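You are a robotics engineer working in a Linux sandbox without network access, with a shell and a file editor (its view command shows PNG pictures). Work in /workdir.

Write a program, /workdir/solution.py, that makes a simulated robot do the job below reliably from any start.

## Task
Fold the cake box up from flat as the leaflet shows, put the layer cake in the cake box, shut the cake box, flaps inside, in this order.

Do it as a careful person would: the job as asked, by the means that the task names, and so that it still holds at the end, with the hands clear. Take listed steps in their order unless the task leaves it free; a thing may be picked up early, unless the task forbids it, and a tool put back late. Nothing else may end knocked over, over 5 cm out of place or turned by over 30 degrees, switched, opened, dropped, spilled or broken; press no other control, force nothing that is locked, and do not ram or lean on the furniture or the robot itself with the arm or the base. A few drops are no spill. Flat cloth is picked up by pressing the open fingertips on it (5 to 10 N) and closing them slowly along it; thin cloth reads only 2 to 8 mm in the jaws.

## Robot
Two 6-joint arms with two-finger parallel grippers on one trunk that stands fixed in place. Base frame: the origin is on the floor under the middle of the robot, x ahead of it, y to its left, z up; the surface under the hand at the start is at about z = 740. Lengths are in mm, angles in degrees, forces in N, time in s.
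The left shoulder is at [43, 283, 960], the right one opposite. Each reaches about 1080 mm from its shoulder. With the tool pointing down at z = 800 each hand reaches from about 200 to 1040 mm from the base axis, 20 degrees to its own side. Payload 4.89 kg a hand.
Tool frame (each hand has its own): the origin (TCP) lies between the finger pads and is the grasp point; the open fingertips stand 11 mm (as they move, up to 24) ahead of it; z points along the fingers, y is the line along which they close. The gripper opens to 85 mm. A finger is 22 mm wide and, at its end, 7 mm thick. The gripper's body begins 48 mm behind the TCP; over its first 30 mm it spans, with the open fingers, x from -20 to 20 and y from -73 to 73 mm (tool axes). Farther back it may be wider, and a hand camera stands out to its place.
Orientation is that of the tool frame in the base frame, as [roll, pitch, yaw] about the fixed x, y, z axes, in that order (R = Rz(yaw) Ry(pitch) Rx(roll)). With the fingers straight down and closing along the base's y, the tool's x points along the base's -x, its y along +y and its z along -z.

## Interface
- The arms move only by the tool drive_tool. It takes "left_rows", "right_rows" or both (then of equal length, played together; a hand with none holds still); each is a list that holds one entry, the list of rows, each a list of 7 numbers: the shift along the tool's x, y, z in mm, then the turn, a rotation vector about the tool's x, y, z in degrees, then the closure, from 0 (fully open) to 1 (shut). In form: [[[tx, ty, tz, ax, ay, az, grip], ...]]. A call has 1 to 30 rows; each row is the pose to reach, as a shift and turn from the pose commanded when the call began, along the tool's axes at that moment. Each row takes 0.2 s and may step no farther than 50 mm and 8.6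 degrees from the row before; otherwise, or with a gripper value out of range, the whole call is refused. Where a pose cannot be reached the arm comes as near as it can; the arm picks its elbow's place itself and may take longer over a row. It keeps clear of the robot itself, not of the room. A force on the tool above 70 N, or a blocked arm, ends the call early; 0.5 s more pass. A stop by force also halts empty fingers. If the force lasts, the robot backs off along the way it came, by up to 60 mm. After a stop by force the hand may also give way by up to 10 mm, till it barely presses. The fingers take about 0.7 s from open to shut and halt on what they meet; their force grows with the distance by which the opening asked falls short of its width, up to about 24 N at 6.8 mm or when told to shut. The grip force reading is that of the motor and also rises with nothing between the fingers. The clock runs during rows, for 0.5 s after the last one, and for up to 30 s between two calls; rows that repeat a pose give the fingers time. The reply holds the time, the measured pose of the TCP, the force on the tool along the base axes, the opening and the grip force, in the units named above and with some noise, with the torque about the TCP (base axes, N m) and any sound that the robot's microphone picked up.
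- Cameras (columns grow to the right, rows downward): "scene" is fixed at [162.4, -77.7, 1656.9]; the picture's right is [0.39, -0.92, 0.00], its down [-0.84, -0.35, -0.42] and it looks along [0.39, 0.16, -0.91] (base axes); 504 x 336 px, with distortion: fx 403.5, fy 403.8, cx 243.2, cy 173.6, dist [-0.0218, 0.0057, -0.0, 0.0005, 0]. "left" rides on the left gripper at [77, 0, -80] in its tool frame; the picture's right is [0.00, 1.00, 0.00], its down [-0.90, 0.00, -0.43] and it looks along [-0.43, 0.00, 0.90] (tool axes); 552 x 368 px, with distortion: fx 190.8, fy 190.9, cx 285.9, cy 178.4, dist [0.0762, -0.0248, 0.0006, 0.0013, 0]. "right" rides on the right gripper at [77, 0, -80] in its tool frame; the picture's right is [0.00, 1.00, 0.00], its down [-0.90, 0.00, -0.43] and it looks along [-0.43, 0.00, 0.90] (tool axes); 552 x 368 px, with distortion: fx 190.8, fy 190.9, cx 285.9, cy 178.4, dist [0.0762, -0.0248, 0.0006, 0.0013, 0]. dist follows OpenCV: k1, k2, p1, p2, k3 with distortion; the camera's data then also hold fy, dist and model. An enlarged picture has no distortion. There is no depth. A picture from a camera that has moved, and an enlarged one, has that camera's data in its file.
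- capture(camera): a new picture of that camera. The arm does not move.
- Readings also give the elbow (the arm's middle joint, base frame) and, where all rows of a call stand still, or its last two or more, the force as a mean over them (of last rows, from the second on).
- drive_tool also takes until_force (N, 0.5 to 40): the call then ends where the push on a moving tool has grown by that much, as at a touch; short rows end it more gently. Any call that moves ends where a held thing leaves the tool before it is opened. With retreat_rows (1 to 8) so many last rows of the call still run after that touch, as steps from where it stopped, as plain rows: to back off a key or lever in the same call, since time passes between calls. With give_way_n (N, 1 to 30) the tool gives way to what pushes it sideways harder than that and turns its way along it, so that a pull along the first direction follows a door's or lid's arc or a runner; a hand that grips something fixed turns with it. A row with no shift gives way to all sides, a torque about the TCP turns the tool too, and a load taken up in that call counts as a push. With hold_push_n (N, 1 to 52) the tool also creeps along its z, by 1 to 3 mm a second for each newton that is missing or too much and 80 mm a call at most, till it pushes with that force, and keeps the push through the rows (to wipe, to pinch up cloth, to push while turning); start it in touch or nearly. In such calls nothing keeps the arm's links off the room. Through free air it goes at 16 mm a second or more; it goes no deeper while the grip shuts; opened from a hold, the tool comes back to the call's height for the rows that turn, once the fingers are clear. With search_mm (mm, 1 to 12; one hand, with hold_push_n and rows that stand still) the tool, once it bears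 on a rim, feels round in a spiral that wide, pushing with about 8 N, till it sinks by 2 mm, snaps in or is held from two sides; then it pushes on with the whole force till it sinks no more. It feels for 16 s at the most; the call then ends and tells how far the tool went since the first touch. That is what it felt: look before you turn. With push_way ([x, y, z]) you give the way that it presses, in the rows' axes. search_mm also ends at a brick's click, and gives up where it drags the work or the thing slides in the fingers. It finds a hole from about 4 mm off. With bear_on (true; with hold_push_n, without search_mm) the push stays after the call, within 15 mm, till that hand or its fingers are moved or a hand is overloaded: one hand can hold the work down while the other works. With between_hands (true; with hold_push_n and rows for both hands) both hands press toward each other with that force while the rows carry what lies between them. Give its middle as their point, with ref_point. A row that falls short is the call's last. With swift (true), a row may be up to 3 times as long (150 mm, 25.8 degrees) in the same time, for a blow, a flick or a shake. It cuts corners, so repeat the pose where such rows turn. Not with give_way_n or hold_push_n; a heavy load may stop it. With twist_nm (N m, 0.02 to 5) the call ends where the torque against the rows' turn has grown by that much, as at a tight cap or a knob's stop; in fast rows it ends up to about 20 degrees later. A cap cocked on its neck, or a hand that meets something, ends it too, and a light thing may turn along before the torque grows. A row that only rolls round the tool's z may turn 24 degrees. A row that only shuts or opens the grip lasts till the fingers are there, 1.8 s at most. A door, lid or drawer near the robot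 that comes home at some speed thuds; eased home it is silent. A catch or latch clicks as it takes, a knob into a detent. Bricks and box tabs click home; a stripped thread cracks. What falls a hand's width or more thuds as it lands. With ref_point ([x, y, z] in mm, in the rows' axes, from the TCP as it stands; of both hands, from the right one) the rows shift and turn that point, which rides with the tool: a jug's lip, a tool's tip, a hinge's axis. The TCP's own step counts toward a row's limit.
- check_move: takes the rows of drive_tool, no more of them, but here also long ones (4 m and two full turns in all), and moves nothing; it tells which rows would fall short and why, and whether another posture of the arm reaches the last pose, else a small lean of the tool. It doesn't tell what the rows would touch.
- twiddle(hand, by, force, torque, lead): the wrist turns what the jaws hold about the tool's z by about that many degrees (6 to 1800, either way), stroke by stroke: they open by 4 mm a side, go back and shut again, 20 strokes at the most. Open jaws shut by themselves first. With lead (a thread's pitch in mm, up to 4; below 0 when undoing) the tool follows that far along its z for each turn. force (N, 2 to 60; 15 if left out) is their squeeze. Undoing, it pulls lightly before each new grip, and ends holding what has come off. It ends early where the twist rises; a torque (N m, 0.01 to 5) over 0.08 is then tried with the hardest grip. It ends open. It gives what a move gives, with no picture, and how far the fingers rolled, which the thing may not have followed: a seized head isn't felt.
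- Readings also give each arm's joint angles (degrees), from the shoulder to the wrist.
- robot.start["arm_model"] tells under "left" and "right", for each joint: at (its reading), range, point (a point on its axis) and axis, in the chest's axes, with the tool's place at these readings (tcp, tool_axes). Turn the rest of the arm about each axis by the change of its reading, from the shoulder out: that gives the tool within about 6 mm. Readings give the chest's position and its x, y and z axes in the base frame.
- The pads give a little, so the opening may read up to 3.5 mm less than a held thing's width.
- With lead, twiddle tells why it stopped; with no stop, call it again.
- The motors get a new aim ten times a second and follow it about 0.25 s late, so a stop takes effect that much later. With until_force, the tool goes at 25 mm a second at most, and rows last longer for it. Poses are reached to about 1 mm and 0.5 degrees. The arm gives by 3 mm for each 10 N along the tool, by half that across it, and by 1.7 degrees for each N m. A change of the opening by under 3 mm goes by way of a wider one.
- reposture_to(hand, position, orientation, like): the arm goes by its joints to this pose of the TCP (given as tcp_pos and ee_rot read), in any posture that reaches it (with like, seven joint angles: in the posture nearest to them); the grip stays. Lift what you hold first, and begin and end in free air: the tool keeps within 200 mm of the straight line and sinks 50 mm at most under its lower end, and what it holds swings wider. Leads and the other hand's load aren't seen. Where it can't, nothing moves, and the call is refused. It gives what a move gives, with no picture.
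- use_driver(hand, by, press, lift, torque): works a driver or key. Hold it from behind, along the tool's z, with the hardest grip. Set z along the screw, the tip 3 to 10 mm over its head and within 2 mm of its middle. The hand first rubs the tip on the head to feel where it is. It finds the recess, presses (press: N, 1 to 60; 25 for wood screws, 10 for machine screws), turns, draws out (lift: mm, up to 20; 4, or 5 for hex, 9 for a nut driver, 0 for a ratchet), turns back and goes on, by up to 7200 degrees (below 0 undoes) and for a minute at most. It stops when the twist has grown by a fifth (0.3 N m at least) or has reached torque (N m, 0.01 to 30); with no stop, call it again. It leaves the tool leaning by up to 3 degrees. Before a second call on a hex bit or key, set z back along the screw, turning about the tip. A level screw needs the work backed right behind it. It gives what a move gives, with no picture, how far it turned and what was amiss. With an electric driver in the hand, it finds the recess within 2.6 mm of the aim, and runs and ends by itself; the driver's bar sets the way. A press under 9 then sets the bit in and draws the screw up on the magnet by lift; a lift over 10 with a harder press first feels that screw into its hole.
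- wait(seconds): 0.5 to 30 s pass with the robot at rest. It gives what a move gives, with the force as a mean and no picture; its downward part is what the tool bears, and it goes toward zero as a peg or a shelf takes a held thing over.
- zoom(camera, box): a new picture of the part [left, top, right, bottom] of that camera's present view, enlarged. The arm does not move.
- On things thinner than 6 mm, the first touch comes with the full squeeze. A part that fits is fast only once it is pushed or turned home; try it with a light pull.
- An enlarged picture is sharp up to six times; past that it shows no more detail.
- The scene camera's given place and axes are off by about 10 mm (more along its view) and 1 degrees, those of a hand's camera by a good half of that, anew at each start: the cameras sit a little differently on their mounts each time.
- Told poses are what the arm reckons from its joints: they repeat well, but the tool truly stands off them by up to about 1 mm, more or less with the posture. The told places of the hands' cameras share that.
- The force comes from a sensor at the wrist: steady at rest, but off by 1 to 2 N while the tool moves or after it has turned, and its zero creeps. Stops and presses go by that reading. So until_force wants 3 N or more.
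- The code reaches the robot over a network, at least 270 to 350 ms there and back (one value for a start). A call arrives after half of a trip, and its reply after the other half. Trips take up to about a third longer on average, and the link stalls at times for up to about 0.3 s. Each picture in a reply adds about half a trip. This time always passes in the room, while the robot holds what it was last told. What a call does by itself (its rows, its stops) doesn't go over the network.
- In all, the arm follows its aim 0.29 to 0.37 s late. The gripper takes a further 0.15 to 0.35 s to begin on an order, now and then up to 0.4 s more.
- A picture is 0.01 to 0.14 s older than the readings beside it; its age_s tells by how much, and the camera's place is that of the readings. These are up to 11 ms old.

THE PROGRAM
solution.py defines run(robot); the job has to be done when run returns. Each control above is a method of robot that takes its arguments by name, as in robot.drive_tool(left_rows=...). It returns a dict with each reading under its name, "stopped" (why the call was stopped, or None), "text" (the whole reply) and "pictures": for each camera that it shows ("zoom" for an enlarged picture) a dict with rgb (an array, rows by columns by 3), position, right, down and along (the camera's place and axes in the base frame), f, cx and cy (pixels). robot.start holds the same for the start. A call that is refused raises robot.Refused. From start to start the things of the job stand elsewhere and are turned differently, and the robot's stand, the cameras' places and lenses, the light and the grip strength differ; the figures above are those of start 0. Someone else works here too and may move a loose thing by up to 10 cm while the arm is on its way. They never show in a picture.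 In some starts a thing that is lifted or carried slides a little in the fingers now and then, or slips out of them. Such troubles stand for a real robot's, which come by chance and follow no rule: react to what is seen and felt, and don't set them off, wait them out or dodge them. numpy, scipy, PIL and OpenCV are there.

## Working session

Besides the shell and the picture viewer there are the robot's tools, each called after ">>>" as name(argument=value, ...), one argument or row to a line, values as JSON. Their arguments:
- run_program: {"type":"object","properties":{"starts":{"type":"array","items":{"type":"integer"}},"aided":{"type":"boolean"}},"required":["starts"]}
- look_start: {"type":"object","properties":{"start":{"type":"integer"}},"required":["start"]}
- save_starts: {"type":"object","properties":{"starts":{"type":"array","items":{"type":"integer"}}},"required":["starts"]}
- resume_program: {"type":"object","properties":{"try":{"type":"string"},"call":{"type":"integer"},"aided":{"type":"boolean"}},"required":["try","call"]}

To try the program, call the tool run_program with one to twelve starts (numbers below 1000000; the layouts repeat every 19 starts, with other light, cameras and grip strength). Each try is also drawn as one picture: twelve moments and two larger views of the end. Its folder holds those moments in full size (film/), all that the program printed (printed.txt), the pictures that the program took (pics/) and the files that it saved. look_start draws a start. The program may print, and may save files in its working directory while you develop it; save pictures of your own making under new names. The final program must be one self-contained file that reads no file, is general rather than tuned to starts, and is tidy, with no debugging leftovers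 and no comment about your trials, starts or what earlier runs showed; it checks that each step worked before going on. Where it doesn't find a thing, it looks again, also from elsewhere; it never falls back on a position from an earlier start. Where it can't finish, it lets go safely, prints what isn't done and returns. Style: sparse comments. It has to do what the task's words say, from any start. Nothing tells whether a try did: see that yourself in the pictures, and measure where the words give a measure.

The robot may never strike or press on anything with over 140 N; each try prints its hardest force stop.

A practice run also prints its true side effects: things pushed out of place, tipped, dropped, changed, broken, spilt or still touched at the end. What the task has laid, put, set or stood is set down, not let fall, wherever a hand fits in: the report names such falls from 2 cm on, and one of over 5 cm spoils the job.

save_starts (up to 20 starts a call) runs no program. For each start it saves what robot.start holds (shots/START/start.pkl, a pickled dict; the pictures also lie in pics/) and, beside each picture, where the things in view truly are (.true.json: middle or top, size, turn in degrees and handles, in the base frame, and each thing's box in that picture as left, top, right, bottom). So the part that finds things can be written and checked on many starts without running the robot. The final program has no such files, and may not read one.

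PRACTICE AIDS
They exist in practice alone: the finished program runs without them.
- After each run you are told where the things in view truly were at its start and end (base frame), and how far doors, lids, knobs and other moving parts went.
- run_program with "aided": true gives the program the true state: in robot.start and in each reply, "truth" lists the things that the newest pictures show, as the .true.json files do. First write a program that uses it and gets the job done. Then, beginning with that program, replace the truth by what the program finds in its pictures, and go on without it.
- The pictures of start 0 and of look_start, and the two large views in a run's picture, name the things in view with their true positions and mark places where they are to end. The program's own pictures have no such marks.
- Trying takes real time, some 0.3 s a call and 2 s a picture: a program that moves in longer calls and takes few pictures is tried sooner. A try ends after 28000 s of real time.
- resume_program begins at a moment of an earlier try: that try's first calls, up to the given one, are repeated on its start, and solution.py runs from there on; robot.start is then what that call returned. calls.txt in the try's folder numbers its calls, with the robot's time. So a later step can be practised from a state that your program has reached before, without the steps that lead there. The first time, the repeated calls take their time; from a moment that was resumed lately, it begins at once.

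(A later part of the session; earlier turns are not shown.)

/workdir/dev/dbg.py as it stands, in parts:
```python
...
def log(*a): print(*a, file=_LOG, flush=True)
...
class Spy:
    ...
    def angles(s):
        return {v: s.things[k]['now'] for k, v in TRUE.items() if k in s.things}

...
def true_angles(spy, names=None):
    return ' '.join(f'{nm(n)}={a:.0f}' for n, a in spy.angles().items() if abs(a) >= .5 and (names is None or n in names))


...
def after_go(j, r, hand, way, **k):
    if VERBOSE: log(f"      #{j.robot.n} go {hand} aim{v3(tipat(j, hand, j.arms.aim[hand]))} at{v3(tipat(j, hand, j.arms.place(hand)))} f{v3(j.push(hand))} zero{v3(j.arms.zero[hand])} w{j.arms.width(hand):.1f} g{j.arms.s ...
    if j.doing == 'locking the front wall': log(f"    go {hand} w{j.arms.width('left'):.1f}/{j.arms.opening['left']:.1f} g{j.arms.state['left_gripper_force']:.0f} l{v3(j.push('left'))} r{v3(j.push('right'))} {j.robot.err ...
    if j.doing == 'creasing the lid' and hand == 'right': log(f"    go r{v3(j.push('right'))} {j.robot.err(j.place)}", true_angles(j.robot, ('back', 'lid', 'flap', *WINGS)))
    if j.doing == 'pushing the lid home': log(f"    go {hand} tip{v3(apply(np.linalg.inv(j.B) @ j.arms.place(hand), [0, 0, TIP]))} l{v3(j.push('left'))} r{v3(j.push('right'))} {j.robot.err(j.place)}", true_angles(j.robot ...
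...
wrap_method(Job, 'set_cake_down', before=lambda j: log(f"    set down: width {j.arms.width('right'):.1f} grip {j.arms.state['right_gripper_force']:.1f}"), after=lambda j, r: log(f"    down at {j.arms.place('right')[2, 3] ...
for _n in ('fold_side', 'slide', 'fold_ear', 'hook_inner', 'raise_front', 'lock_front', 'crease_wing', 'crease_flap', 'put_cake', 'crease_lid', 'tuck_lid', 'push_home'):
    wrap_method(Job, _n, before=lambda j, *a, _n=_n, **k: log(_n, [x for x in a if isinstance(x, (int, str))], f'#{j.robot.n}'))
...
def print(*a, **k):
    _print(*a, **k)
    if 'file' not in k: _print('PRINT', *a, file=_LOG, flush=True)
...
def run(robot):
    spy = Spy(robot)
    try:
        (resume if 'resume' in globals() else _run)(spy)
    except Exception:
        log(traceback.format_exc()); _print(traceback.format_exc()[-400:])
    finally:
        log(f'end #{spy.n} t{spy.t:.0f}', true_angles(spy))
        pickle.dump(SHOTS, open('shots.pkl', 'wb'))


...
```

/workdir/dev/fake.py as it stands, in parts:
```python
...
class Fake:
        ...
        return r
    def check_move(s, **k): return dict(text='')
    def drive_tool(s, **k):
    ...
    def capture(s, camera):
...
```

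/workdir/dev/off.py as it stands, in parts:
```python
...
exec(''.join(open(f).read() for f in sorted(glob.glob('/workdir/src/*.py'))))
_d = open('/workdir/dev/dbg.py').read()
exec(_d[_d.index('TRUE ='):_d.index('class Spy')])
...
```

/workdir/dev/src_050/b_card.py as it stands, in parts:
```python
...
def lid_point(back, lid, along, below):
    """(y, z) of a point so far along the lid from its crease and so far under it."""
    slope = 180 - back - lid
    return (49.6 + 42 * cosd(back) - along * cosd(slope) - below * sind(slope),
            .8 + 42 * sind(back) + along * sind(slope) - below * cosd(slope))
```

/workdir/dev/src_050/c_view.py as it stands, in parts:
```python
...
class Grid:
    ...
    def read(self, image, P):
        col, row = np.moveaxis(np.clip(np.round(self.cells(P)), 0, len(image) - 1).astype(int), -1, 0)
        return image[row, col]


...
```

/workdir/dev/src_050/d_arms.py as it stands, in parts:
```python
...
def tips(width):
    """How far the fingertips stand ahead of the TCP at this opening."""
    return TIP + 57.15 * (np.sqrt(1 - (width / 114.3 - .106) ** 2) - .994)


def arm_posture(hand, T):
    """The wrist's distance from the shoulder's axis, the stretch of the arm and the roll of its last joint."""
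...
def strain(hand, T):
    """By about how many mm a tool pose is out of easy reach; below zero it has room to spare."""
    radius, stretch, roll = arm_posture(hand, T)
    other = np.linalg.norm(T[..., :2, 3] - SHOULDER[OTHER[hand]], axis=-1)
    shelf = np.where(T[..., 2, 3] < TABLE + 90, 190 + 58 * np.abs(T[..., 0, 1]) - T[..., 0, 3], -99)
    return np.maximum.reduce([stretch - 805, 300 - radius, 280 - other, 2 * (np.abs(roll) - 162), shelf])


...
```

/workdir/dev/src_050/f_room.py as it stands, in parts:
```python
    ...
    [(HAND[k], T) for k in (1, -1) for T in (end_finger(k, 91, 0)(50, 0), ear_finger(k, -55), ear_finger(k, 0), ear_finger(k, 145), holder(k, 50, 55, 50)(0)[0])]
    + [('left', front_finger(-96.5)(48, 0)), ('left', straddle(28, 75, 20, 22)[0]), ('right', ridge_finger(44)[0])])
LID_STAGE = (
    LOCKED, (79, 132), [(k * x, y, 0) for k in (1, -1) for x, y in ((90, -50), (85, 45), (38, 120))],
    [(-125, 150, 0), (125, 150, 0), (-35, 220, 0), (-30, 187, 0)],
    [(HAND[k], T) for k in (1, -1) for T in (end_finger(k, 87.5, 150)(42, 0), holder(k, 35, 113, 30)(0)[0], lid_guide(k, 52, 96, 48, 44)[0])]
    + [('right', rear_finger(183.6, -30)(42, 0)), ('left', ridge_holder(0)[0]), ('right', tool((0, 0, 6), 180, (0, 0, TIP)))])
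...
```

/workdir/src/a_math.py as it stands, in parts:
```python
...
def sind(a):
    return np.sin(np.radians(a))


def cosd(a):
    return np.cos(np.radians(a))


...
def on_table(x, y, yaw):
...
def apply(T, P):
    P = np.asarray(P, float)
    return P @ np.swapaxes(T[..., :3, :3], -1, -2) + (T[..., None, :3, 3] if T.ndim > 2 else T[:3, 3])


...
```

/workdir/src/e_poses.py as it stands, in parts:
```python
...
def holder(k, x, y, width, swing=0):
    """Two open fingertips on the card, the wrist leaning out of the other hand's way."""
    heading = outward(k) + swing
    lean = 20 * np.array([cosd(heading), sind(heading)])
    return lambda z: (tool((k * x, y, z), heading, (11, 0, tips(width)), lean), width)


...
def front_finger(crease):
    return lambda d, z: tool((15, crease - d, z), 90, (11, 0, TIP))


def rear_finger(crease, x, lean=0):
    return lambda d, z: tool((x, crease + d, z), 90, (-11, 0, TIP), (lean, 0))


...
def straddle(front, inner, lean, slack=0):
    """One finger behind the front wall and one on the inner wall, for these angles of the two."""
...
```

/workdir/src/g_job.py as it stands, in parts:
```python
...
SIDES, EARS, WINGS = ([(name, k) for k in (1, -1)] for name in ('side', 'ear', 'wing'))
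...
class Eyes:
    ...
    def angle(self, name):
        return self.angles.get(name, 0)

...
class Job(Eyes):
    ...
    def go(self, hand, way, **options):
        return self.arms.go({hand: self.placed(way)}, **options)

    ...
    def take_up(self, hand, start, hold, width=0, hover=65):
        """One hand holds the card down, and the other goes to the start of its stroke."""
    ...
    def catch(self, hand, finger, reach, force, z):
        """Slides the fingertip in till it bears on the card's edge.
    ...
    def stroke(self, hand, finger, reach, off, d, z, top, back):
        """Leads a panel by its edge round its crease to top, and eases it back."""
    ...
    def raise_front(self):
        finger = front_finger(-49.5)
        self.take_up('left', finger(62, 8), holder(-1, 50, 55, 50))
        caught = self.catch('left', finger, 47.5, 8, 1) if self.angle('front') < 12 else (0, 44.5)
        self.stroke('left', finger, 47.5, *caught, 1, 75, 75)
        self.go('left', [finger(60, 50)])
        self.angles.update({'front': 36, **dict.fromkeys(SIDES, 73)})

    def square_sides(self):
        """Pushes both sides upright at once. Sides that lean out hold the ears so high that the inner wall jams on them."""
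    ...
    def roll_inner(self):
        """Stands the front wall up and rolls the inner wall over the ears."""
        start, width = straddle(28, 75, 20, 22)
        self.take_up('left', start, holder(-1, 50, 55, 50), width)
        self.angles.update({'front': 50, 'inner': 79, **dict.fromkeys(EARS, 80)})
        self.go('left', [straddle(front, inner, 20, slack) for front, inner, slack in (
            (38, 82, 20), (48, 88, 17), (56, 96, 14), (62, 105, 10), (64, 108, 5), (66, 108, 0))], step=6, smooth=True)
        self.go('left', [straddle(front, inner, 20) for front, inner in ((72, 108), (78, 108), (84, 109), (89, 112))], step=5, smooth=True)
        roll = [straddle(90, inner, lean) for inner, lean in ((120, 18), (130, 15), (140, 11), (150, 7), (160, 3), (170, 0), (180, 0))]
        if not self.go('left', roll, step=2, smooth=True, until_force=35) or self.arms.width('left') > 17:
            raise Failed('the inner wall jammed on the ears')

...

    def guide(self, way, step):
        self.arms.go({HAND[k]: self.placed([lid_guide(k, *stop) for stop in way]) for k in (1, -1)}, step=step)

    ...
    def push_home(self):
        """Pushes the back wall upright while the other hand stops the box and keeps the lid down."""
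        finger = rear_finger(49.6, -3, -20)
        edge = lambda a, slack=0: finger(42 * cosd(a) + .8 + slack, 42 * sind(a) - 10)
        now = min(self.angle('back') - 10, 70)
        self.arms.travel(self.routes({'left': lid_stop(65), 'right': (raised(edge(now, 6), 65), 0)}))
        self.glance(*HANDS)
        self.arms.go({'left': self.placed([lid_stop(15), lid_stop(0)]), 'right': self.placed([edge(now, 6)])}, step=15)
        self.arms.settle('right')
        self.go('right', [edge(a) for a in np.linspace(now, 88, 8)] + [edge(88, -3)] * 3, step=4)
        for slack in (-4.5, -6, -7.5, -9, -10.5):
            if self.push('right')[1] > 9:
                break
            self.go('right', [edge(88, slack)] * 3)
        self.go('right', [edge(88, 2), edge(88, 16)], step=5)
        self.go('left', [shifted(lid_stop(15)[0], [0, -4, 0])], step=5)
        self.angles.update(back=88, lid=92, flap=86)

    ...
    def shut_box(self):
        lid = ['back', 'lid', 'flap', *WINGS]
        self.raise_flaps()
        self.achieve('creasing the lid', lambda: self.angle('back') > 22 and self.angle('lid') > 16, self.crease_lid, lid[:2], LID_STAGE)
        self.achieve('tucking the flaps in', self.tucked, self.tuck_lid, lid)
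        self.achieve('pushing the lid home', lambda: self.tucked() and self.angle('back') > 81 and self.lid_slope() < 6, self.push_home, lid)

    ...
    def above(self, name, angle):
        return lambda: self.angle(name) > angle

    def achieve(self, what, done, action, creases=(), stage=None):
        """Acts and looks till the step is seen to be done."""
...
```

```bash
cd /workdir; cp -r src dev/src_057; python3 - <<'E'
import re
p='src/g_job.py'; s=open(p).read()
s=s.replace("""        finger = front_finger(-49.5)
        self.take_up('left', finger(62, 8), holder(-1, 50, 55, 50))
        caught = self.catch('left', finger, 47.5, 8, 1) if self.angle('front') < 12 else (0, 44.5)
        self.stroke('left', finger, 47.5, *caught, 1, 75, 75)
        self.go('left', [finger(60, 50)])
        self.angles.update({'front': 36, **dict.fromkeys(SIDES, 73)})
""","""        finger = front_finger(-49.5)
        self.square_sides()
        self.take_up('left', finger(62, 8), holder(-1, 50, 55, 50))
        caught = self.catch('left', finger, 47.5, 8, 1) if self.angle('front') < 12 else (0, 44.5)
        self.stroke('left', finger, 47.5, *caught, 1, 86, 86)
        self.go('left', [finger(25, 46), finger(60, 50)], step=15)
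        self.angles.update({'front': 43, **dict.fromkeys(SIDES, 77)})
""")
s=s.replace("""        self.go('left', [straddle(front, inner, 20, slack) for front, inner, slack in (
            (38, 82, 20), (48, 88, 17), (56, 96, 14), (62, 105, 10), (64, 108, 5), (66, 108, 0))], step=6, smooth=True)
        self.go('left', [straddle(front, inner, 20) for front, inner in ((72, 108), (78, 108), (84, 109), (89, 112))], step=5, smooth=True)
""","""        self.go('left', [straddle(*stop) for stop in ((40, 83, 25, 20), (48, 90, 31, 17), (54, 98, 37, 14), (58, 104, 40, 8), (62, 104, 40, 0))], step=6, twist=3, smooth=True)
        self.go('left', [straddle(*stop) for stop in ((70, 104, 36), (78, 106, 30), (84, 109, 25), (89, 112, 20))], step=5, twist=3, smooth=True)
""")
s=s.replace("""    def guide(self, way, step):""","""    def stand_back(self):
        \"\"\"Pushes the back wall upright at its top, for a soft lid only bends when it is pushed at its far end.\"\"\"
        finger = rear_finger(49.6, -30)
        y, z = lid_point(self.angle('back'), self.angle('lid'), 92, 0)
        self.take_up('right', finger(max(y, 90) - 24, max(z - 86, 4)), ridge_holder)
        self.go('right', [finger(42 * cosd(a) + .8, 42 * sind(a) + 2) for a in (45, 55, 65, 75, 84, 92, 92, 92)], step=9)
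        self.go('right', [finger(25, 38), finger(95, 38)], step=15)
        self.angles.update(back=47)

    def guide(self, way, step):""")
s=s.replace("""lambda: self.angle('back') > 22 and self.angle('lid') > 16, self.crease_lid, lid[:2], LID_STAGE)
""","""lambda: self.angle('back') > 12 and self.angle('lid') > 16, self.crease_lid, lid[:2], LID_STAGE)
        self.achieve('raising the back wall', self.above('back', 40), self.stand_back, lid[:2])
""")
s=s.replace("""            self.go('right', [edge(88, slack)] * 3)
        self.go('right', [edge(88, 2), edge(88, 16)], step=5)
""","""            self.go('right', [edge(88, slack)] * 3)
        self.robot.wait(seconds=25)
        self.go('right', [edge(88, 2), edge(88, 16)], step=5)
""")
open(p,'w').write(s)
p='src/f_room.py'; s=open(p).read()
s=s.replace("('left', straddle(28, 75, 20, 22)[0]),","('left', straddle(58, 104, 40, 8)[0]),")
open(p,'w').write(s)
p='dev/dbg.py'; s=open(p).read()
s=s.replace("if j.doing == 'creasing the lid' and hand","if j.doing in ('creasing the lid', 'raising the back wall') and hand")
s=s.replace("if j.doing == 'locking the front wall':","if j.doing in ('locking the front wall', 'raising the front wall'):")
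s=s.replace("'crease_lid', 'tuck_lid'","'crease_lid', 'stand_back', 'tuck_lid'")
s=s.replace("""        log(f'end #{spy.n}""","""        if spy.things:
            log('before wait', true_angles(spy)); spy.wait(seconds=20); spy.capture(camera='scene')
        log(f'end #{spy.n}""")
open(p,'w').write(s)
E
cat > /tmp/c.py <<'E'
import glob
exec(''.join(open(f).read() for f in sorted(glob.glob('/workdir/src/[a-f]*.py'))))
np.set_printoptions(precision=1,suppress=True)
for st in ((28,75,20,22),(40, 83, 25, 20), (48, 90, 31, 17), (54, 98, 37, 14), (58, 104, 40, 8), (62, 104, 40, 0),(70, 104, 36), (78, 106, 30), (84, 109, 25), (89, 112, 20)):
    T,w=straddle(*st); f=st[0]
    a,b=apply(T,[0,-w/2,tips(w)]),apply(T,[0,w/2,tips(w)])
    print(st,f'{w:.1f}',a[1:],b[1:],'top',np.array([-49.5-42.2*cosd(f),.8+42.2*sind(f)]),'lag10',np.array([-49.5-42.2*cosd(f-10),.8+42.2*sind(f-10)]),apply(T,[0,0,-242]))
E
python3 /tmp/c.py; cat dev/off.py | head -30; python3 dev/t3.py
```

```text
(28, 75, 20, 22) 54.1 [-91.5  49.3] [-142.4   30.8] top [-86.8  20.6] lag10 [-89.6  13.8] [  20.  -206.6  286.4]
(40, 83, 25, 20) 48.4 [-75.2  54.9] [-119.1   34.5] top [-81.8  27.9] lag10 [-86.   21.9] [  20.  -208.4  283.2]
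(48, 90, 31, 17) 44.1 [-63.2  54.5] [-101.    31.8] top [-77.7  32.2] lag10 [-82.8  26.8] [  20.  -218.   269.3]
(54, 98, 37, 14) 40.6 [-54.6  51.7] [-87.1  27.3] top [-74.3  34.9] lag10 [-79.9  30.1] [  20.  -229.9  250.6]
(58, 104, 40, 8) 34.5 [-50.   49.6] [-76.4  27.4] top [-71.9  36.6] lag10 [-77.7  32.2] [  20.  -233.5  241.5]
(62, 104, 40, 0) 26.9 [-46.5  49.5] [-67.1  32.2] top [-69.3  38.1] lag10 [-75.5  34.1] [  20.  -227.6  244.4]
(70, 104, 36) 27.3 [-39.8  48.6] [-61.9  32.6] top [-63.9  40.5] lag10 [-70.6  37.3] [  20.  -207.   255.5]
(78, 106, 30) 27.5 [-33.2  45.9] [-57.   32.2] top [-58.3  42.1] lag10 [-65.3  39.9] [  20.  -177.9  269.1]
(84, 109, 25) 27.3 [-28.8  42.7] [-53.5  31.1] top [-53.9  42.8] lag10 [-61.1  41.4] [  20.  -153.4  277.7]
(89, 112, 20) 26.9 [-25.5  39.5] [-50.8  30.2] top [-50.2  43. ] lag10 [-57.6  42.2] [  20.  -129.   284.5]
"""offline helpers"""
import os, sys, pickle, time
os.makedirs('/tmp/fake', exist_ok=True); os.chdir('/tmp/fake')
import glob
exec(''.join(open(f).read() for f in sorted(glob.glob('/workdir/src/*.py'))))
_d = open('/workdir/dev/dbg.py').read()
exec(_d[_d.index('TRUE ='):_d.index('class Spy')])
np.set_printoptions(precision=1, suppress=True, linewidth=170)
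def shots(folder):
    S = pickle.load(open(f'/workdir/runs/{folder}/shots.pkl', 'rb'))
    for s in S:
        s['pic']['rgb'] = cv2.imdecode(s['pic']['rgb'], 1)
        b = s['things'].get('cake box'); s['tp'] = b and np.array([*b['centre'][:2], b['yaw']], float)
        s['ta'] = {v: s['things'][k]['now'] for k, v in TRUE.items() if k in s['things']}
    return {s['n']: s for s in S}
view = lambda s, seat=None: View(s['pic'], s['camera'], s['seat'] if seat is None else seat)
def err(p, t):
    d = turn(UP, -t[2]) @ [*(p - t)[:2], 0]; return np.array([d[0], d[1], wrap(p[2] - t[2])])
def overlay(v, place, angles, size=500, extra=(), plain=False):
    shape = card_shape(on_table(*place), angles); uv = v.project(np.vstack(shape)); lo, hi = np.maximum(uv.min(0), 0), np.minimum(uv.max(0), v.red.shape[::-1])
    c, w = (lo + hi) / 2, (hi - lo).max() / 2 + 12; k = size / (2 * w)
    M = np.array([[k, 0, (w - c[0]) * k], [0, k, (w - c[1]) * k]]); im = cv2.warpAffine(np.ascontiguousarray(v.pic['rgb'][:, :, ::-1]), M, (size, size), flags=cv2.INTER_CUBIC)
    for P in ([] if plain else list(shape) + list(extra)):
        ring = np.linspace(P, np.roll(P, -1, 0), 4, endpoint=False).transpose(1, 0, 2).reshape(-1, 3)
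        cv2.polylines(im, [np.int32((v.project(ring) * k + M[:, 2]) * 8)], True, (0, 255, 0), 1, cv2.LINE_AA, 3)
    return im
def sheet(ims, cols):
    ims = list(ims); ims += [ims[0] * 0] * (-len(ims) % cols)
    cv2.imwrite('/workdir/pics/m.png', np.vstack([np.hstack(ims[i:i + cols]) for i in range(0, len(ims), cols)]))
def room_of(folder):
19 goal [488. 154. 114.] -7 -7 fold 1 (1, 'right', 0, 0) slide  5l minclr 12 1.9s 
20 goal [406. 461.  90.] 33 -11 fold 9 (1, 'right', 0, -55) slide  9l minclr 22 2.1s (array([528., 366., 102.]), np.float64(3.2253478141671508))
21 goal [445.  93. 116.] -7 -7 fold 7 (-1, 'left', 0, 0) slide  8l minclr 22 1.6s 
22 goal [491.  90. 114.] -12 -12 fold 1 (1, 'right', 0, -30) slide  8l minclr 18 1.6s 
23 goal [475.  76. 104.] -14 -14 fold 3 (1, 'right', 0, 30) slide  6r minclr 14 1.6s 
24 goal [551. 266.  90.] -14 -14 fold 4 (1, 'right', 0, 0) slide  12l minclr 20 1.9s 
25 goal [528. 262.  90.] -13 -13 fold 3 (-1, 'left', 0, 0) slide  5l minclr 20 1.7s 
26 goal [457. 386.  88.] 1 -14 fold 3 (-1, 'left', 0, 0) slide  12r minclr 26 2.2s (array([551., 309.,  96.]), np.float64(-14.266940175959746))
27 goal [442.  96. 130.] -2 -2 fold 3 (1, 'right', 0, 30) slide  4l minclr 23 1.0s 
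28 goal [392.  59.  60.] 18 0 fold 35 (-1, 'left', 22, 0) slide  29l minclr 6 1.2s (array([450.,  59., 104.]), np.float64(-13.19910166973014))
32 goal [688. 126.  94.] 27 10 fold 60 (-1, 'left', 0, 0) slide  66l minclr -4 2.0s (array([762., 141.,  78.]), np.float64(5.0))
34 goal [708. 118. 110.] -1 -1 fold 16 (-1, 'left', -22, -55) slide  7l minclr 21 1.6s 
```

```bash
cd /workdir; cp src/f_room.py /tmp/f_new.py; cp dev/src_057/f_room.py src/f_room.py; python3 dev/t3.py | cut -c1-150; cp /tmp/f_new.py src/f_room.py; cat > /tmp/c.py <<'E'
import glob
exec(''.join(open(f).read() for f in sorted(glob.glob('/workdir/src/[a-f]*.py'))))
np.set_printoptions(precision=1,suppress=True)
for p in ((688,126,94),(720,126,94),(708,118,110),(406,461,90),(450,80,90)):
    B=on_table(*p)
    print(p,[ (round(float(strain('left',B@straddle(*st)[0]))), np.array(arm_posture('left',B@straddle(*st)[0]))) for st in ((28,75,20,22),(58,104,40,8),(58,104,34,8))])
E
python3 /tmp/c.py
```

```text
19 goal [506. 137. 106.] -13 -13 fold 1 (1, 'right', 0, 0) slide  5l minclr 12 1.8s 
20 goal [436. 258.  74.] 20 -14 fold 6 (1, 'right', 0, -55) slide  6l minclr 22 2.1s (array([475., 168.,  80.]), np.float64(-2.0))
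21 goal [479.  89. 112.] -14 -14 fold 7 (-1, 'left', 0, 0) slide  8l minclr 22 1.5s 
22 goal [517. 110.  90.] -14 -14 fold -1 (1, 'right', 0, -30) slide  6r minclr 40 1.4s 
23 goal [533.  95. 114.] -14 -14 fold 2 (1, 'right', 0, 30) slide  5r minclr 18 1.5s 
24 goal [551. 266.  90.] -14 -14 fold 4 (1, 'right', 0, 0) slide  12l minclr 20 1.6s 
25 goal [528. 262.  90.] -13 -13 fold 3 (-1, 'left', 0, 0) slide  5l minclr 24 1.5s 
26 goal [444. 107.  80.] -0 -0 fold 0 (-1, 'left', 0, 0) slide  10r minclr 26 1.5s 
27 goal [461.  73.  90.] -10 -10 fold 4 (1, 'right', 0, 30) slide  5r minclr 18 1.7s 
28 goal [396.   6. 114.] 18 -1 fold 57 (-1, 'left', 22, 0) slide  51l minclr 2 2.2s (array([450.,  39., 104.]), np.float64(-13.19910166973014))
32 goal [715. 139.  88.] 15 1 fold 23 (-1, 'left', 0, 0) slide  28l minclr 7 2.1s (array([762., 141.,  78.]), np.float64(5.0))
34 goal [719. 124. 104.] -3 -3 fold 15 (-1, 'left', -22, -55) slide  6l minclr 18 1.6s 
(688, 126, 94) [(-31, array([872.3, 774.1, -77.5])), (9, array([897.4, 814.5, -77.9])), (-15, array([877.6, 789.5, -77.6]))]
(720, 126, 94) [(0, array([902.9, 804.9, -77.8])), (40, array([928.1, 845.4, -78.2])), (15, array([908.3, 820.3, -77.9]))]
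(708, 118, 110) [(-42, array([861.9, 762.7, -64.7])), (-6, array([884.3, 798.8, -65.4])), (-29, array([866.7, 776.4, -64.8]))]
(406, 461, 90) [(-104, array([ 556. ,  455.8, -110.2])), (-105, array([ 582.7,  495.8, -109.3])), (-104, array([ 561.7,  470.4, -110. ]))]
(450, 80, 90) [(-178, array([677. , 577.8, -73.2])), (-176, array([700.9, 615.9, -73.9])), (-177, array([682.1, 592.3, -73.4]))]
```

```bash
cd /workdir; python3 - <<'E'
p='src/g_job.py'; s=open(p).read()
s=s.replace("((40, 83, 25, 20), (48, 90, 31, 17), (54, 98, 37, 14), (58, 104, 40, 8), (62, 104, 40, 0))","((40, 83, 22, 20), (48, 90, 25, 17), (54, 99, 29, 15), (59, 106, 33, 9), (63, 106, 34, 0))")
s=s.replace("((70, 104, 36), (78, 106, 30), (84, 109, 25), (89, 112, 20))","((70, 106, 33), (78, 107, 29), (84, 109, 24), (89, 112, 20))")
open(p,'w').write(s)
E
cp dev/src_057/f_room.py src/f_room.py
cat > /tmp/c.py <<'E'
import glob
exec(''.join(open(f).read() for f in sorted(glob.glob('/workdir/src/[a-f]*.py'))))
np.set_printoptions(precision=1,suppress=True)
for st in ((28,75,20,22),(40, 83, 22, 20), (48, 90, 25, 17), (54, 99, 29, 15), (59, 106, 33, 9), (63, 106, 34, 0),(70, 106, 33), (78, 107, 29), (84, 109, 24), (89, 112, 20)):
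    T,w=straddle(*st); f=st[0]
    a,b=apply(T,[0,-w/2,tips(w)]),apply(T,[0,w/2,tips(w)])
    print(st,f'{w:.1f}',a[1:],b[1:],'top',np.array([-49.5-42.2*cosd(f),.8+42.2*sind(f)]),'lag10',np.array([-49.5-42.2*cosd(f-10),.8+42.2*sind(f-10)]),apply(T,[0,0,-242]), strain('left',on_table(715,139,88)@T).round())
E
python3 /tmp/c.py; sed -n 40,60p dev/fake.py | cut -c1-250
```

```text
(28, 75, 20, 22) 54.1 [-91.5  49.3] [-142.4   30.8] top [-86.8  20.6] lag10 [-89.6  13.8] [  20.  -206.6  286.4] 0.0
(40, 83, 22, 20) 49.1 [-75.5  55.1] [-121.    36.7] top [-81.8  27.9] lag10 [-86.   21.9] [  20.  -196.8  289.8] -7.0
(48, 90, 25, 17) 44.8 [-63.7  55. ] [-104.2   36.1] top [-77.7  32.2] lag10 [-82.8  26.8] [  20.  -195.4  284.6] -7.0
(54, 99, 29, 15) 41.7 [-54.4  51.4] [-90.9  31.1] top [-74.3  34.9] lag10 [-79.9  30.1] [  20.  -200.7  272.3] 1.0
(59, 106, 33, 9) 35.1 [-48.8  48.8] [-78.3  29.6] top [-71.2  37. ] lag10 [-77.2  32.6] [  20.  -207.8  261.4] 11.0
(63, 106, 34, 0) 26.3 [-45.5  48.6] [-67.3  33.9] top [-68.7  38.4] lag10 [-74.9  34.5] [  20.  -204.9  261.5] 9.0
(70, 106, 33) 26.8 [-39.7  47.8] [-62.1  33.2] top [-63.9  40.5] lag10 [-70.6  37.3] [  20.  -195.6  263.3] -1.0
(78, 107, 29) 27.2 [-33.2  45.5] [-57.   32.3] top [-58.3  42.1] lag10 [-65.3  39.9] [  20.  -173.9  271.2] -25.0
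(84, 109, 24) 27.1 [-28.8  42.7] [-53.5  31.6] top [-53.9  42.8] lag10 [-61.1  41.4] [  20.  -149.2  279.8] -53.0
(89, 112, 20) 26.9 [-25.5  39.5] [-50.8  30.2] top [-50.2  43. ] lag10 [-57.6  42.2] [  20.  -129.   284.5] -75.0
        return dict(pictures={camera: pic}, text='')
wrap_method(Eyes, '__init__', lambda j, *a: JOB.append(j))
Job.push = lambda s, h: np.array([0, 0, 1.5]) + 7 * np.r_[np.sign(np.round((np.linalg.inv(s.B) @ s.arms.aim[h])[:2, 3] / [150, 100])), 0]
Job.catch = lambda s, h, f, r, force, z: (0, r - 3)
Arms.bear = lambda *a: None
t = time.time(); run(Fake()); print(open('log.txt').read(), time.time() - t)
```

```bash
cd /workdir; sed -i "s/('left', straddle(28, 75, 20, 22)\[0\]),/('left', straddle(59, 106, 31, 9)[0]),/" src/f_room.py; sed -i "s/(54, 99, 29, 15), (59, 106, 33, 9), (63, 106, 34, 0))/(54, 99, 28, 15), (59, 106, 31, 9), (63, 107, 32, 0))/; s/((70, 106, 33), (78, 107, 29)/((70, 107, 32), (78, 107, 29)/" src/g_job.py;  python3 dev/t3.py | cut -c1-150; dev/build.sh dbg.py; python3 dev/fake.py 19 | grep -v glance | cut -c1-150 | tail -50
```

```text
19 goal [502. 134. 106.] -14 -14 fold 1 (1, 'right', 0, 0) slide  6l minclr 20 1.8s 
20 goal [433. 258.  74.] 20 -13 fold 6 (1, 'right', 0, -55) slide  6l minclr 21 2.1s (array([474., 169.,  80.]), np.float64(-2.0))
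21 goal [481.  94. 114.] -14 -14 fold 7 (-1, 'left', 0, 0) slide  8l minclr 18 1.6s 
22 goal [518. 106.  90.] -12 -12 fold -1 (1, 'right', 0, -30) slide  6r minclr 36 1.6s 
23 goal [532.  92. 114.] -13 -13 fold 2 (1, 'right', 0, 30) slide  5r minclr 18 1.6s 
24 goal [551. 266.  90.] -14 -14 fold 4 (1, 'right', 0, 0) slide  12l minclr 20 1.6s 
25 goal [528. 262.  90.] -13 -13 fold 3 (-1, 'left', 0, 0) slide  5l minclr 24 1.5s 
26 goal [447. 107.  80.] -0 -0 fold 0 (-1, 'left', 0, 0) slide  10r minclr 26 1.6s 
27 goal [457.  80.  94.] -12 -12 fold 4 (1, 'right', 0, 30) slide  5r minclr 15 1.4s 
28 goal [395.  14. 116.] 20 -1 fold 52 (-1, 'left', 22, 0) slide  46l minclr 2 2.0s (array([449.,  43., 104.]), np.float64(-13.19910166973014))
32 goal [710. 135.  88.] 15 1 fold 23 (-1, 'left', 0, 0) slide  29l minclr 6 2.0s (array([762., 140.,  78.]), np.float64(5.0))
34 goal [719. 124. 104.] -3 -3 fold 15 (-1, 'left', -22, -55) slide  6l minclr 18 1.5s 
Traceback (most recent call last):
  File "<string>", line 1428, in run
  File "<string>", line 1316, in run
  File "<string>", line 1244, in shut_box
  File "<string>", line 1260, in achieve
  File "<string>", line 1379, in method
  File "<string>", line 1226, in push_home
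  File "<string>", line 1348, in call
AttributeError: 'Fake' object has no attribute 'wait'
Traceback (most recent call last):
  File "/workdir/dev/fake.py", line 45, in <module>
    t = time.time(); run(Fake()); print(open('log.txt').read(), time.time() - t)
                     ~~~^^^^^^^^
  File "<string>", line 1433, in run
  File "<string>", line 1348, in call
AttributeError: 'Fake' object has no attribute 'wait'
```

```bash
cd /workdir; sed -i "s/    def check_move(s, \*\*k): return dict(text='')/    def check_move(s, **k): return dict(text='')\n    def wait(s, seconds): s.t += seconds; return s.reply()/" dev/fake.py; python3 dev/fake.py 19 | grep -v 'glance\|  go \|guide' | cut -c1-130 | tail -42
```

```text
  look #37 t62 [552.8 115.6 90.0] err[110.8 48.1 130.0] sh1.00 s+=83/-0 e+=-27 s-=0/-0
fold_side [-1, 'right'] #37
  look #52 t84 [552.7 115.6 90.0] err[110.8 48.0 130.0] sh1.00 s+=83/-0 e+=-27 s-=83/-0 e-=-27/-0
fold_ear [1] #52
  look #63 t100 [552.7 115.6 90.0] err[110.7 48.0 130.0] sh1.00 s+=77/-0 e+=75 s-=83/-0 e-=-27/-0
fold_ear [-1] #63
  look #74 t116 [552.6 115.6 90.0] err[110.7 48.0 130.0] sh1.00 s+=77/-0 e+=76 s-=77/-0 e-=75/-0
hook_inner [] #74
  look #89 t141 [552.6 115.7 90.0] err[110.6 48.0 130.0] sh1.00 s+=77/-0 e+=76 s-=77/-0 e-=75/-0 ridge=6/-0 inner=76/-0
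raise_front [] #89
    squared err[110.6 48.0 130.0] 
  look #108 t170 [552.5 115.7 90.0] err[110.5 48.0 130.0] sh1.00 s+=77/-0 e+=76 s-=77/-0 e-=75/-0 ridge=6/-0 inner=76/-0 front=43/
lock_front [] #108
    squared err[110.5 48.0 130.0] 
      #133 drive_tool: click
      #134 drive_tool: click
  look #139 t214 [552.4 115.7 90.0] err[110.5 47.9 130.0] sh1.00 s+=90/-0 e+=90 s-=89/-0 e-=90/-0 ridge=92/-0 inner=87/-0 front=89
crease_wing [1] #139
  look #154 t234 [552.5 115.7 90.0] err[110.5 48.0 130.0] sh1.00 s+=89/-0 s-=89/-0 e-=90/-0 ridge=92/-0 inner=87/-0 front=89/-0 w+
crease_wing [-1] #154
  look #169 t255 [552.6 115.7 90.0] err[110.6 48.0 130.0] sh1.00 s+=89/-0 s-=89/-0 e-=90/-0 ridge=92/-0 inner=87/-0 front=89/-0 w+
crease_flap [] #169
  look #184 t280 [552.8 115.7 90.0] err[110.7 48.1 130.0] sh1.00 s+=89/-0 s-=89/-0 e-=90/-0 ridge=92/-0 inner=87/-0 front=89/-0 w+
    cake in False err[-0.0 0.0 -0.2] [-249.7 55.8 0.0]
put_cake [] #184
    cake [497.3 -134.2 137.9] err[0.4 0.1 -0.1]
    set down: width 52.0 grip 0.0
    down at 3.0 [752.0, 782.0]
  look #201 t310 [552.9 115.7 90.0] err[110.8 48.2 130.0] sh1.00 s+=89/-0 s-=89/-0 e-=90/-0 ridge=92/-0 inner=87/-0 front=89/-0 w+
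    cake in True err[-131.5 217.6 -47.0] [0.0 8.0 0.0]
crease_lid [] #201
  look #216 t337 [553.1 115.8 90.0] err[111.0 48.4 130.0] sh1.00 s+=89/-0 s-=89/-0 e-=90/-0 ridge=92/-0 inner=87/-0 front=89/-0 w+
stand_back [] #216
  look #227 t356 [553.3 115.8 90.1] err[111.1 48.6 130.1] sh1.00 s+=89/-0 s-=89/-0 e-=90/-0 ridge=92/-0 inner=87/-0 front=89/-0 w+
tuck_lid [] #227
  look #241 t379 [553.5 115.8 90.1] err[111.2 48.7 130.1] sh1.00 s+=89/-0 s-=89/-0 e-=90/-0 ridge=92/-0 inner=87/-0 front=89/-0 w+
push_home [] #241
  look #258 t432 [553.8 115.8 90.0] err[111.4 48.8 130.0] sh1.00 s+=89/-0 s-=89/-0 e-=90/-0 ridge=92/-0 inner=87/-0 front=89/-0 w+
PRINT The box is folded up and shut, with the cake in it.
before wait 
end #261 t455 
 12.626965284347534
```

>>> run_program(
  starts=[47,48,51,52,54,55,34,6,4,1,38,40],
  aided=true,
)

```text
start 47: the program ran to its end; ended at 612 s after 312 calls; force stops 1, the hardest at 70 N; side effects: none; picture: runs/058_start47/film.png
truly, at the start (base frame, mm): cake box middle [369.0, 84.0, 741.0], turned -12.0 degrees; layer cake middle [384.0, -264.0, 767.0], turned -54.0 degrees; cake box inside top [369.0, 85.0, 742.0], turned -12.0 degrees; box leaflet middle [659.0, 187.0, 873.0], turned -92.0 degrees; cake box right lid wing middle [499.0, 199.0, 741.0], turned to 0.0 degrees (shut 90.0, open 0.0); cake board middle [384.0, -264.0, 746.0], turned -58.0 degrees; cake box lid flap middle [411.0, 280.0, 741.0], turned to 0.0 degrees (shut 90.0, open 0.0); cake box lid middle [398.0, 218.0, 741.0], turned to 0.0 degrees (shut 90.0, open 0.0); cake box back wall middle [384.0, 153.0, 741.0], turned to 0.0 degrees (shut 90.0, open 0.0); cake box right side middle [478.0, 60.0, 741.0], turned to -0.0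 degrees (shut 90.0, open 0.0); cake box left lid wing middle [298.0, 243.0, 741.0], turned to 0.0 degrees (shut 90.0, open 0.0); cake box right front ear middle [462.0, -13.0, 741.0], turned to -0.0 degrees (shut 90.0, open 0.0); cake box front wall middle [354.0, 15.0, 741.0], turned to -0.0 degrees (shut 90.0, open 0.0); cake box left side middle [259.0, 108.0, 741.0], turned to -0.0 degrees (shut 90.0, open 0.0); cake box wall top middle [349.0, -8.0, 741.0], turned to -0.0 degrees (shut 90.0, open 0.0); cake box inner wall middle [344.0, -31.0, 741.0], turned to -0.0 degrees (shut 90.0, open 0.0)
truly, at the end (base frame, mm): cake box inside top [458.0, 51.0, 742.0], turned 108.0 degrees; cake box lid middle [456.0, 51.0, 782.0], turned to 90.3 degrees (shut 90.0, open 0.0); cake box right lid wing middle [432.0, 135.0, 767.0], turned to 87.4 degrees (shut 90.0, open 0.0); cake box left lid wing middle [486.0, -32.0, 767.0], turned to 87.4 degrees (shut 90.0, open 0.0); cake box right side middle [432.0, 138.0, 762.0], turned to 89.7 degrees (shut 90.0, open 0.0); cake box left side middle [487.0, -35.0, 762.0], turned to 89.4 degrees (shut 90.0, open 0.0); cake box wall top middle [505.0, 66.0, 783.0], turned to 92.8 degrees (shut 90.0, open 0.0); cake box back wall middle [412.0, 37.0, 762.0], turned to 90.4 degrees (shut 90.0, open 0.0); cake box inner wall middle [502.0, 65.0, 762.0], turned to 86.2 degrees (shut 90.0, open 0.0); cake box front wall middle [507.0, 67.0, 762.0], turned to 89.3 degrees (shut 90.0, open 0.0); box leaflet middle [662.0, 187.0, 873.0], turned -91.0 degrees; cake board middle [384.0, -264.0, 746.0], turned -58.0 degrees
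truly, parts that move: cake box right lid wing turns from 90 (shut) to 0 (open) degrees: 0 at the start, 0 to 101.6 on the way, 87.4 at the end; cake box lid flap turns from 90 (shut) to 0 (open) degrees: 0 at the start, 0 to 139.7 on the way, 90 at the end; cake box lid turns from 90 (shut) to 0 (open) degrees: 0 at the start, 0 to 118.6 on the way, 90.3 at the end; cake box back wall turns from 90 (shut) to 0 (open) degrees: 0 at the start, -1.6 to 90.9 on the way, 90.4 at the end; cake box right side turns from 90 (shut) to 0 (open) degrees: -0 at the start, -0 to 156.6 on the way, 89.7 at the end; cake box left lid wing turns from 90 (shut) to 0 (open) degrees: 0 at the start, 0 to 99.5 on the way, 87.4 at the end; cake box right front ear turns from 90 (shut) to 0 (open) degrees: -0 at the start, -49.4 to 141.1 on the way, 89.6 at the end; cake box front wall turns from 90 (shut) to 0 (open) degrees: -0 at the start, -0.2 to 90.6 on the way, 89.3 at the end
creasing the lid's wings: stopped in row 5 (left hand): the force on the tool passed its limit at 70 N (the readings are from after the stop); the commanded pose is now the measured one
The box is folded up and shut, with the cake in it.

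start 48: the program ran to its end; ended at 542 s after 288 calls; force stops 0; side effects: none; picture: runs/058_start48/film.png
truly, at the start (base frame, mm): cake box middle [529.0, 203.0, 741.0], turned -8.0 degrees; layer cake middle [505.0, -196.0, 767.0], turned -21.0 degrees; cake box inside top [529.0, 204.0, 742.0], turned -8.0 degrees; cake box right lid wing middle [650.0, 328.0, 741.0], turned to 0.0 degrees (shut 90.0, open 0.0); box leaflet middle [793.0, 139.0, 873.0], turned -94.0 degrees; cake box lid flap middle [556.0, 402.0, 741.0], turned to 0.0 degrees (shut 90.0, open 0.0); cake box lid middle [548.0, 340.0, 741.0], turned to 0.0 degrees (shut 90.0, open 0.0); cake box right side middle [640.0, 188.0, 741.0], turned to -0.0 degrees (shut 90.0, open 0.0); cake box back wall middle [539.0, 273.0, 741.0], turned to 0.0 degrees (shut 90.0, open 0.0); cake board middle [505.0, -196.0, 746.0], turned -25.0 degrees; cake box left lid wing middle [447.0, 356.0, 741.0], turned to 0.0 degrees (shut 90.0, open 0.0); cake box right front ear middle [630.0, 115.0, 741.0], turned to -0.0 degrees (shut 90.0, open 0.0); cake box front wall middle [520.0, 133.0, 741.0], turned to -0.0 degrees (shut 90.0, open 0.0); cake box wall top middle [516.0, 110.0, 741.0], turned to -0.0 degrees (shut 90.0, open 0.0); cake box inner wall middle [513.0, 87.0, 741.0], turned to -0.0 degrees (shut 90.0, open 0.0); cake box left side middle [418.0, 218.0, 741.0], turned to -0.0 degrees (shut 90.0, open 0.0)
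truly, at the end (base frame, mm): cake box inside top [503.0, 75.0, 742.0], turned 94.0 degrees; cake box lid middle [501.0, 75.0, 783.0], turned to 90.1 degrees (shut 90.0, open 0.0); cake box right lid wing middle [497.0, 163.0, 768.0], turned to 87.4 degrees (shut 90.0, open 0.0); cake box left lid wing middle [510.0, -13.0, 768.0], turned to 87.4 degrees (shut 90.0, open 0.0); cake box right side middle [498.0, 166.0, 762.0], turned to 89.4 degrees (shut 90.0, open 0.0); cake box left side middle [511.0, -15.0, 762.0], turned to 89.4 degrees (shut 90.0, open 0.0); cake box wall top middle [552.0, 79.0, 783.0], turned to 92.7 degrees (shut 90.0, open 0.0); cake box back wall middle [455.0, 72.0, 762.0], turned to 90.0 degrees (shut 90.0, open 0.0); cake box inner wall middle [549.0, 79.0, 762.0], turned to 86.3 degrees (shut 90.0, open 0.0); cake box front wall middle [554.0, 79.0, 762.0], turned to 89.3 degrees (shut 90.0, open 0.0); cake board middle [505.0, -196.0, 746.0], turned -25.0 degrees; box leaflet middle [793.0, 139.0, 873.0], turned -94.0 degrees
truly, parts that move: cake box right lid wing turns from 90 (shut) to 0 (open) degrees: 0 at the start, -0.1 to 94.8 on the way, 87.4 at the end; cake box lid flap turns from 90 (shut) to 0 (open) degrees: 0 at the start, -4.3 to 143.3 on the way, 90.1 at the end; cake box lid turns from 90 (shut) to 0 (open) degrees: 0 at the start, -0.1 to 117.6 on the way, 90.1 at the end; cake box right side turns from 90 (shut) to 0 (open) degrees: -0 at the start, -0 to 156 on the way, 89.4 at the end; cake box back wall turns from 90 (shut) to 0 (open) degrees: 0 at the start, -1.2 to 91.5 on the way, 90 at the end; cake box left lid wing turns from 90 (shut) to 0 (open) degrees: 0 at the start, 0 to 102.4 on the way,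 87.4 at the end; cake box right front ear turns from 90 (shut) to 0 (open) degrees: -0 at the start, -46.8 to 140.3 on the way, 89.6 at the end; cake box front wall turns from 90 (shut) to 0 (open) degrees: -0 at the start, -0.1 to 90.6 on the way, 89.3 at the end
The box is folded up and shut, with the cake in it.

start 51: the program ran to its end; ended at 630 s after 313 calls; force stops 0; side effects: none; picture: runs/058_start51/film.png
truly, at the start (base frame, mm): cake box middle [779.0, 71.0, 741.0], turned -141.0 degrees; layer cake middle [625.0, -81.0, 767.0], turned -49.0 degrees; cake box inside top [780.0, 70.0, 742.0], turned -141.0 degrees; cake box inner wall middle [706.0, 162.0, 741.0], turned to -0.0 degrees (shut 90.0, open 0.0); cake box wall top middle [720.0, 144.0, 741.0], turned to -0.0 degrees (shut 90.0, open 0.0); cake box front wall middle [735.0, 126.0, 741.0], turned to -0.0 degrees (shut 90.0, open 0.0); cake box right front ear middle [646.0, 59.0, 741.0], turned to -0.0 degrees (shut 90.0, open 0.0); cake board middle [625.0, -81.0, 746.0], turned -53.0 degrees; cake box left front ear middle [819.0, 199.0, 741.0], turned to -0.0 degrees (shut 90.0, open 0.0); cake box right lid wing middle [788.0, -102.0, 741.0], turned to 0.0 degrees (shut 90.0, open 0.0); cake box right side middle [692.0, 1.0, 741.0], turned to -0.0 degrees (shut 90.0, open 0.0); cake box left side middle [866.0, 142.0, 741.0], turned to -0.0 degrees (shut 90.0, open 0.0); cake box back wall middle [824.0, 16.0, 741.0], turned to 0.0 degrees (shut 90.0, open 0.0); cake box lid middle [866.0, -36.0, 741.0], turned to 0.0 degrees (shut 90.0, open 0.0); cake box lid flap middle [906.0, -85.0, 741.0], turned to 0.0 degrees (shut 90.0, open 0.0)
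truly, at the end (base frame, mm): cake box inside top [773.0, 151.0, 742.0], turned 80.0 degrees; cake box lid middle [771.0, 151.0, 781.0], turned to 91.9 degrees (shut 90.0, open 0.0); cake box right lid wing middle [789.0, 238.0, 766.0], turned to 87.4 degrees (shut 90.0, open 0.0); cake box left lid wing middle [758.0, 64.0, 766.0], turned to 87.4 degrees (shut 90.0, open 0.0); cake box right side middle [790.0, 241.0, 762.0], turned to 89.5 degrees (shut 90.0, open 0.0); cake box left side middle [758.0, 61.0, 762.0], turned to 88.9 degrees (shut 90.0, open 0.0); cake box wall top middle [821.0, 143.0, 783.0], turned to 85.4 degrees (shut 90.0, open 0.0); cake box back wall middle [726.0, 160.0, 762.0], turned to 90.5 degrees (shut 90.0, open 0.0); cake box inner wall middle [818.0, 143.0, 763.0], turned to 93.6 degrees (shut 90.0, open 0.0); cake box front wall middle [823.0, 142.0, 762.0], turned to 89.3 degrees (shut 90.0, open 0.0); cake board middle [625.0, -81.0, 746.0], turned -53.0 degrees; box leaflet middle [1043.0, -116.0, 873.0], turned -136.0 degrees
truly, parts that move: cake box inner wall turns from 90 (shut) to 0 (open) degrees: -0 at the start, -0 to 145.9 on the way, 93.6 at the end; cake box wall top turns from 90 (shut) to 0 (open) degrees: -0 at the start, -0 to 87.5 on the way, 85.4 at the end; cake box front wall turns from 90 (shut) to 0 (open) degrees: -0 at the start, -0.2 to 90.6 on the way, 89.3 at the end; cake box right front ear turns from 90 (shut) to 0 (open) degrees: -0 at the start, -39.8 to 144.3 on the way, 89.6 at the end; cake box left front ear turns from 90 (shut) to 0 (open) degrees: -0 at the start, -36.1 to 143.6 on the way, 89.5 at the end; cake box right lid wing turns from 90 (shut) to 0 (open) degrees: 0 at the start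, -6.2 to 97.1 on the way, 87.4 at the end; cake box right side turns from 90 (shut) to 0 (open) degrees: -0 at the start, -0.1 to 154.3 on the way, 89.5 at the end; cake box left side turns from 90 (shut) to 0 (open) degrees: -0 at the start, -0 to 153.4 on the way, 88.9 at the end
The box is folded up and shut, with the cake in it.

start 52: the program ran to its end; ended at 563 s after 289 calls; force stops 0; side effects: none; picture: runs/058_start52/film.png
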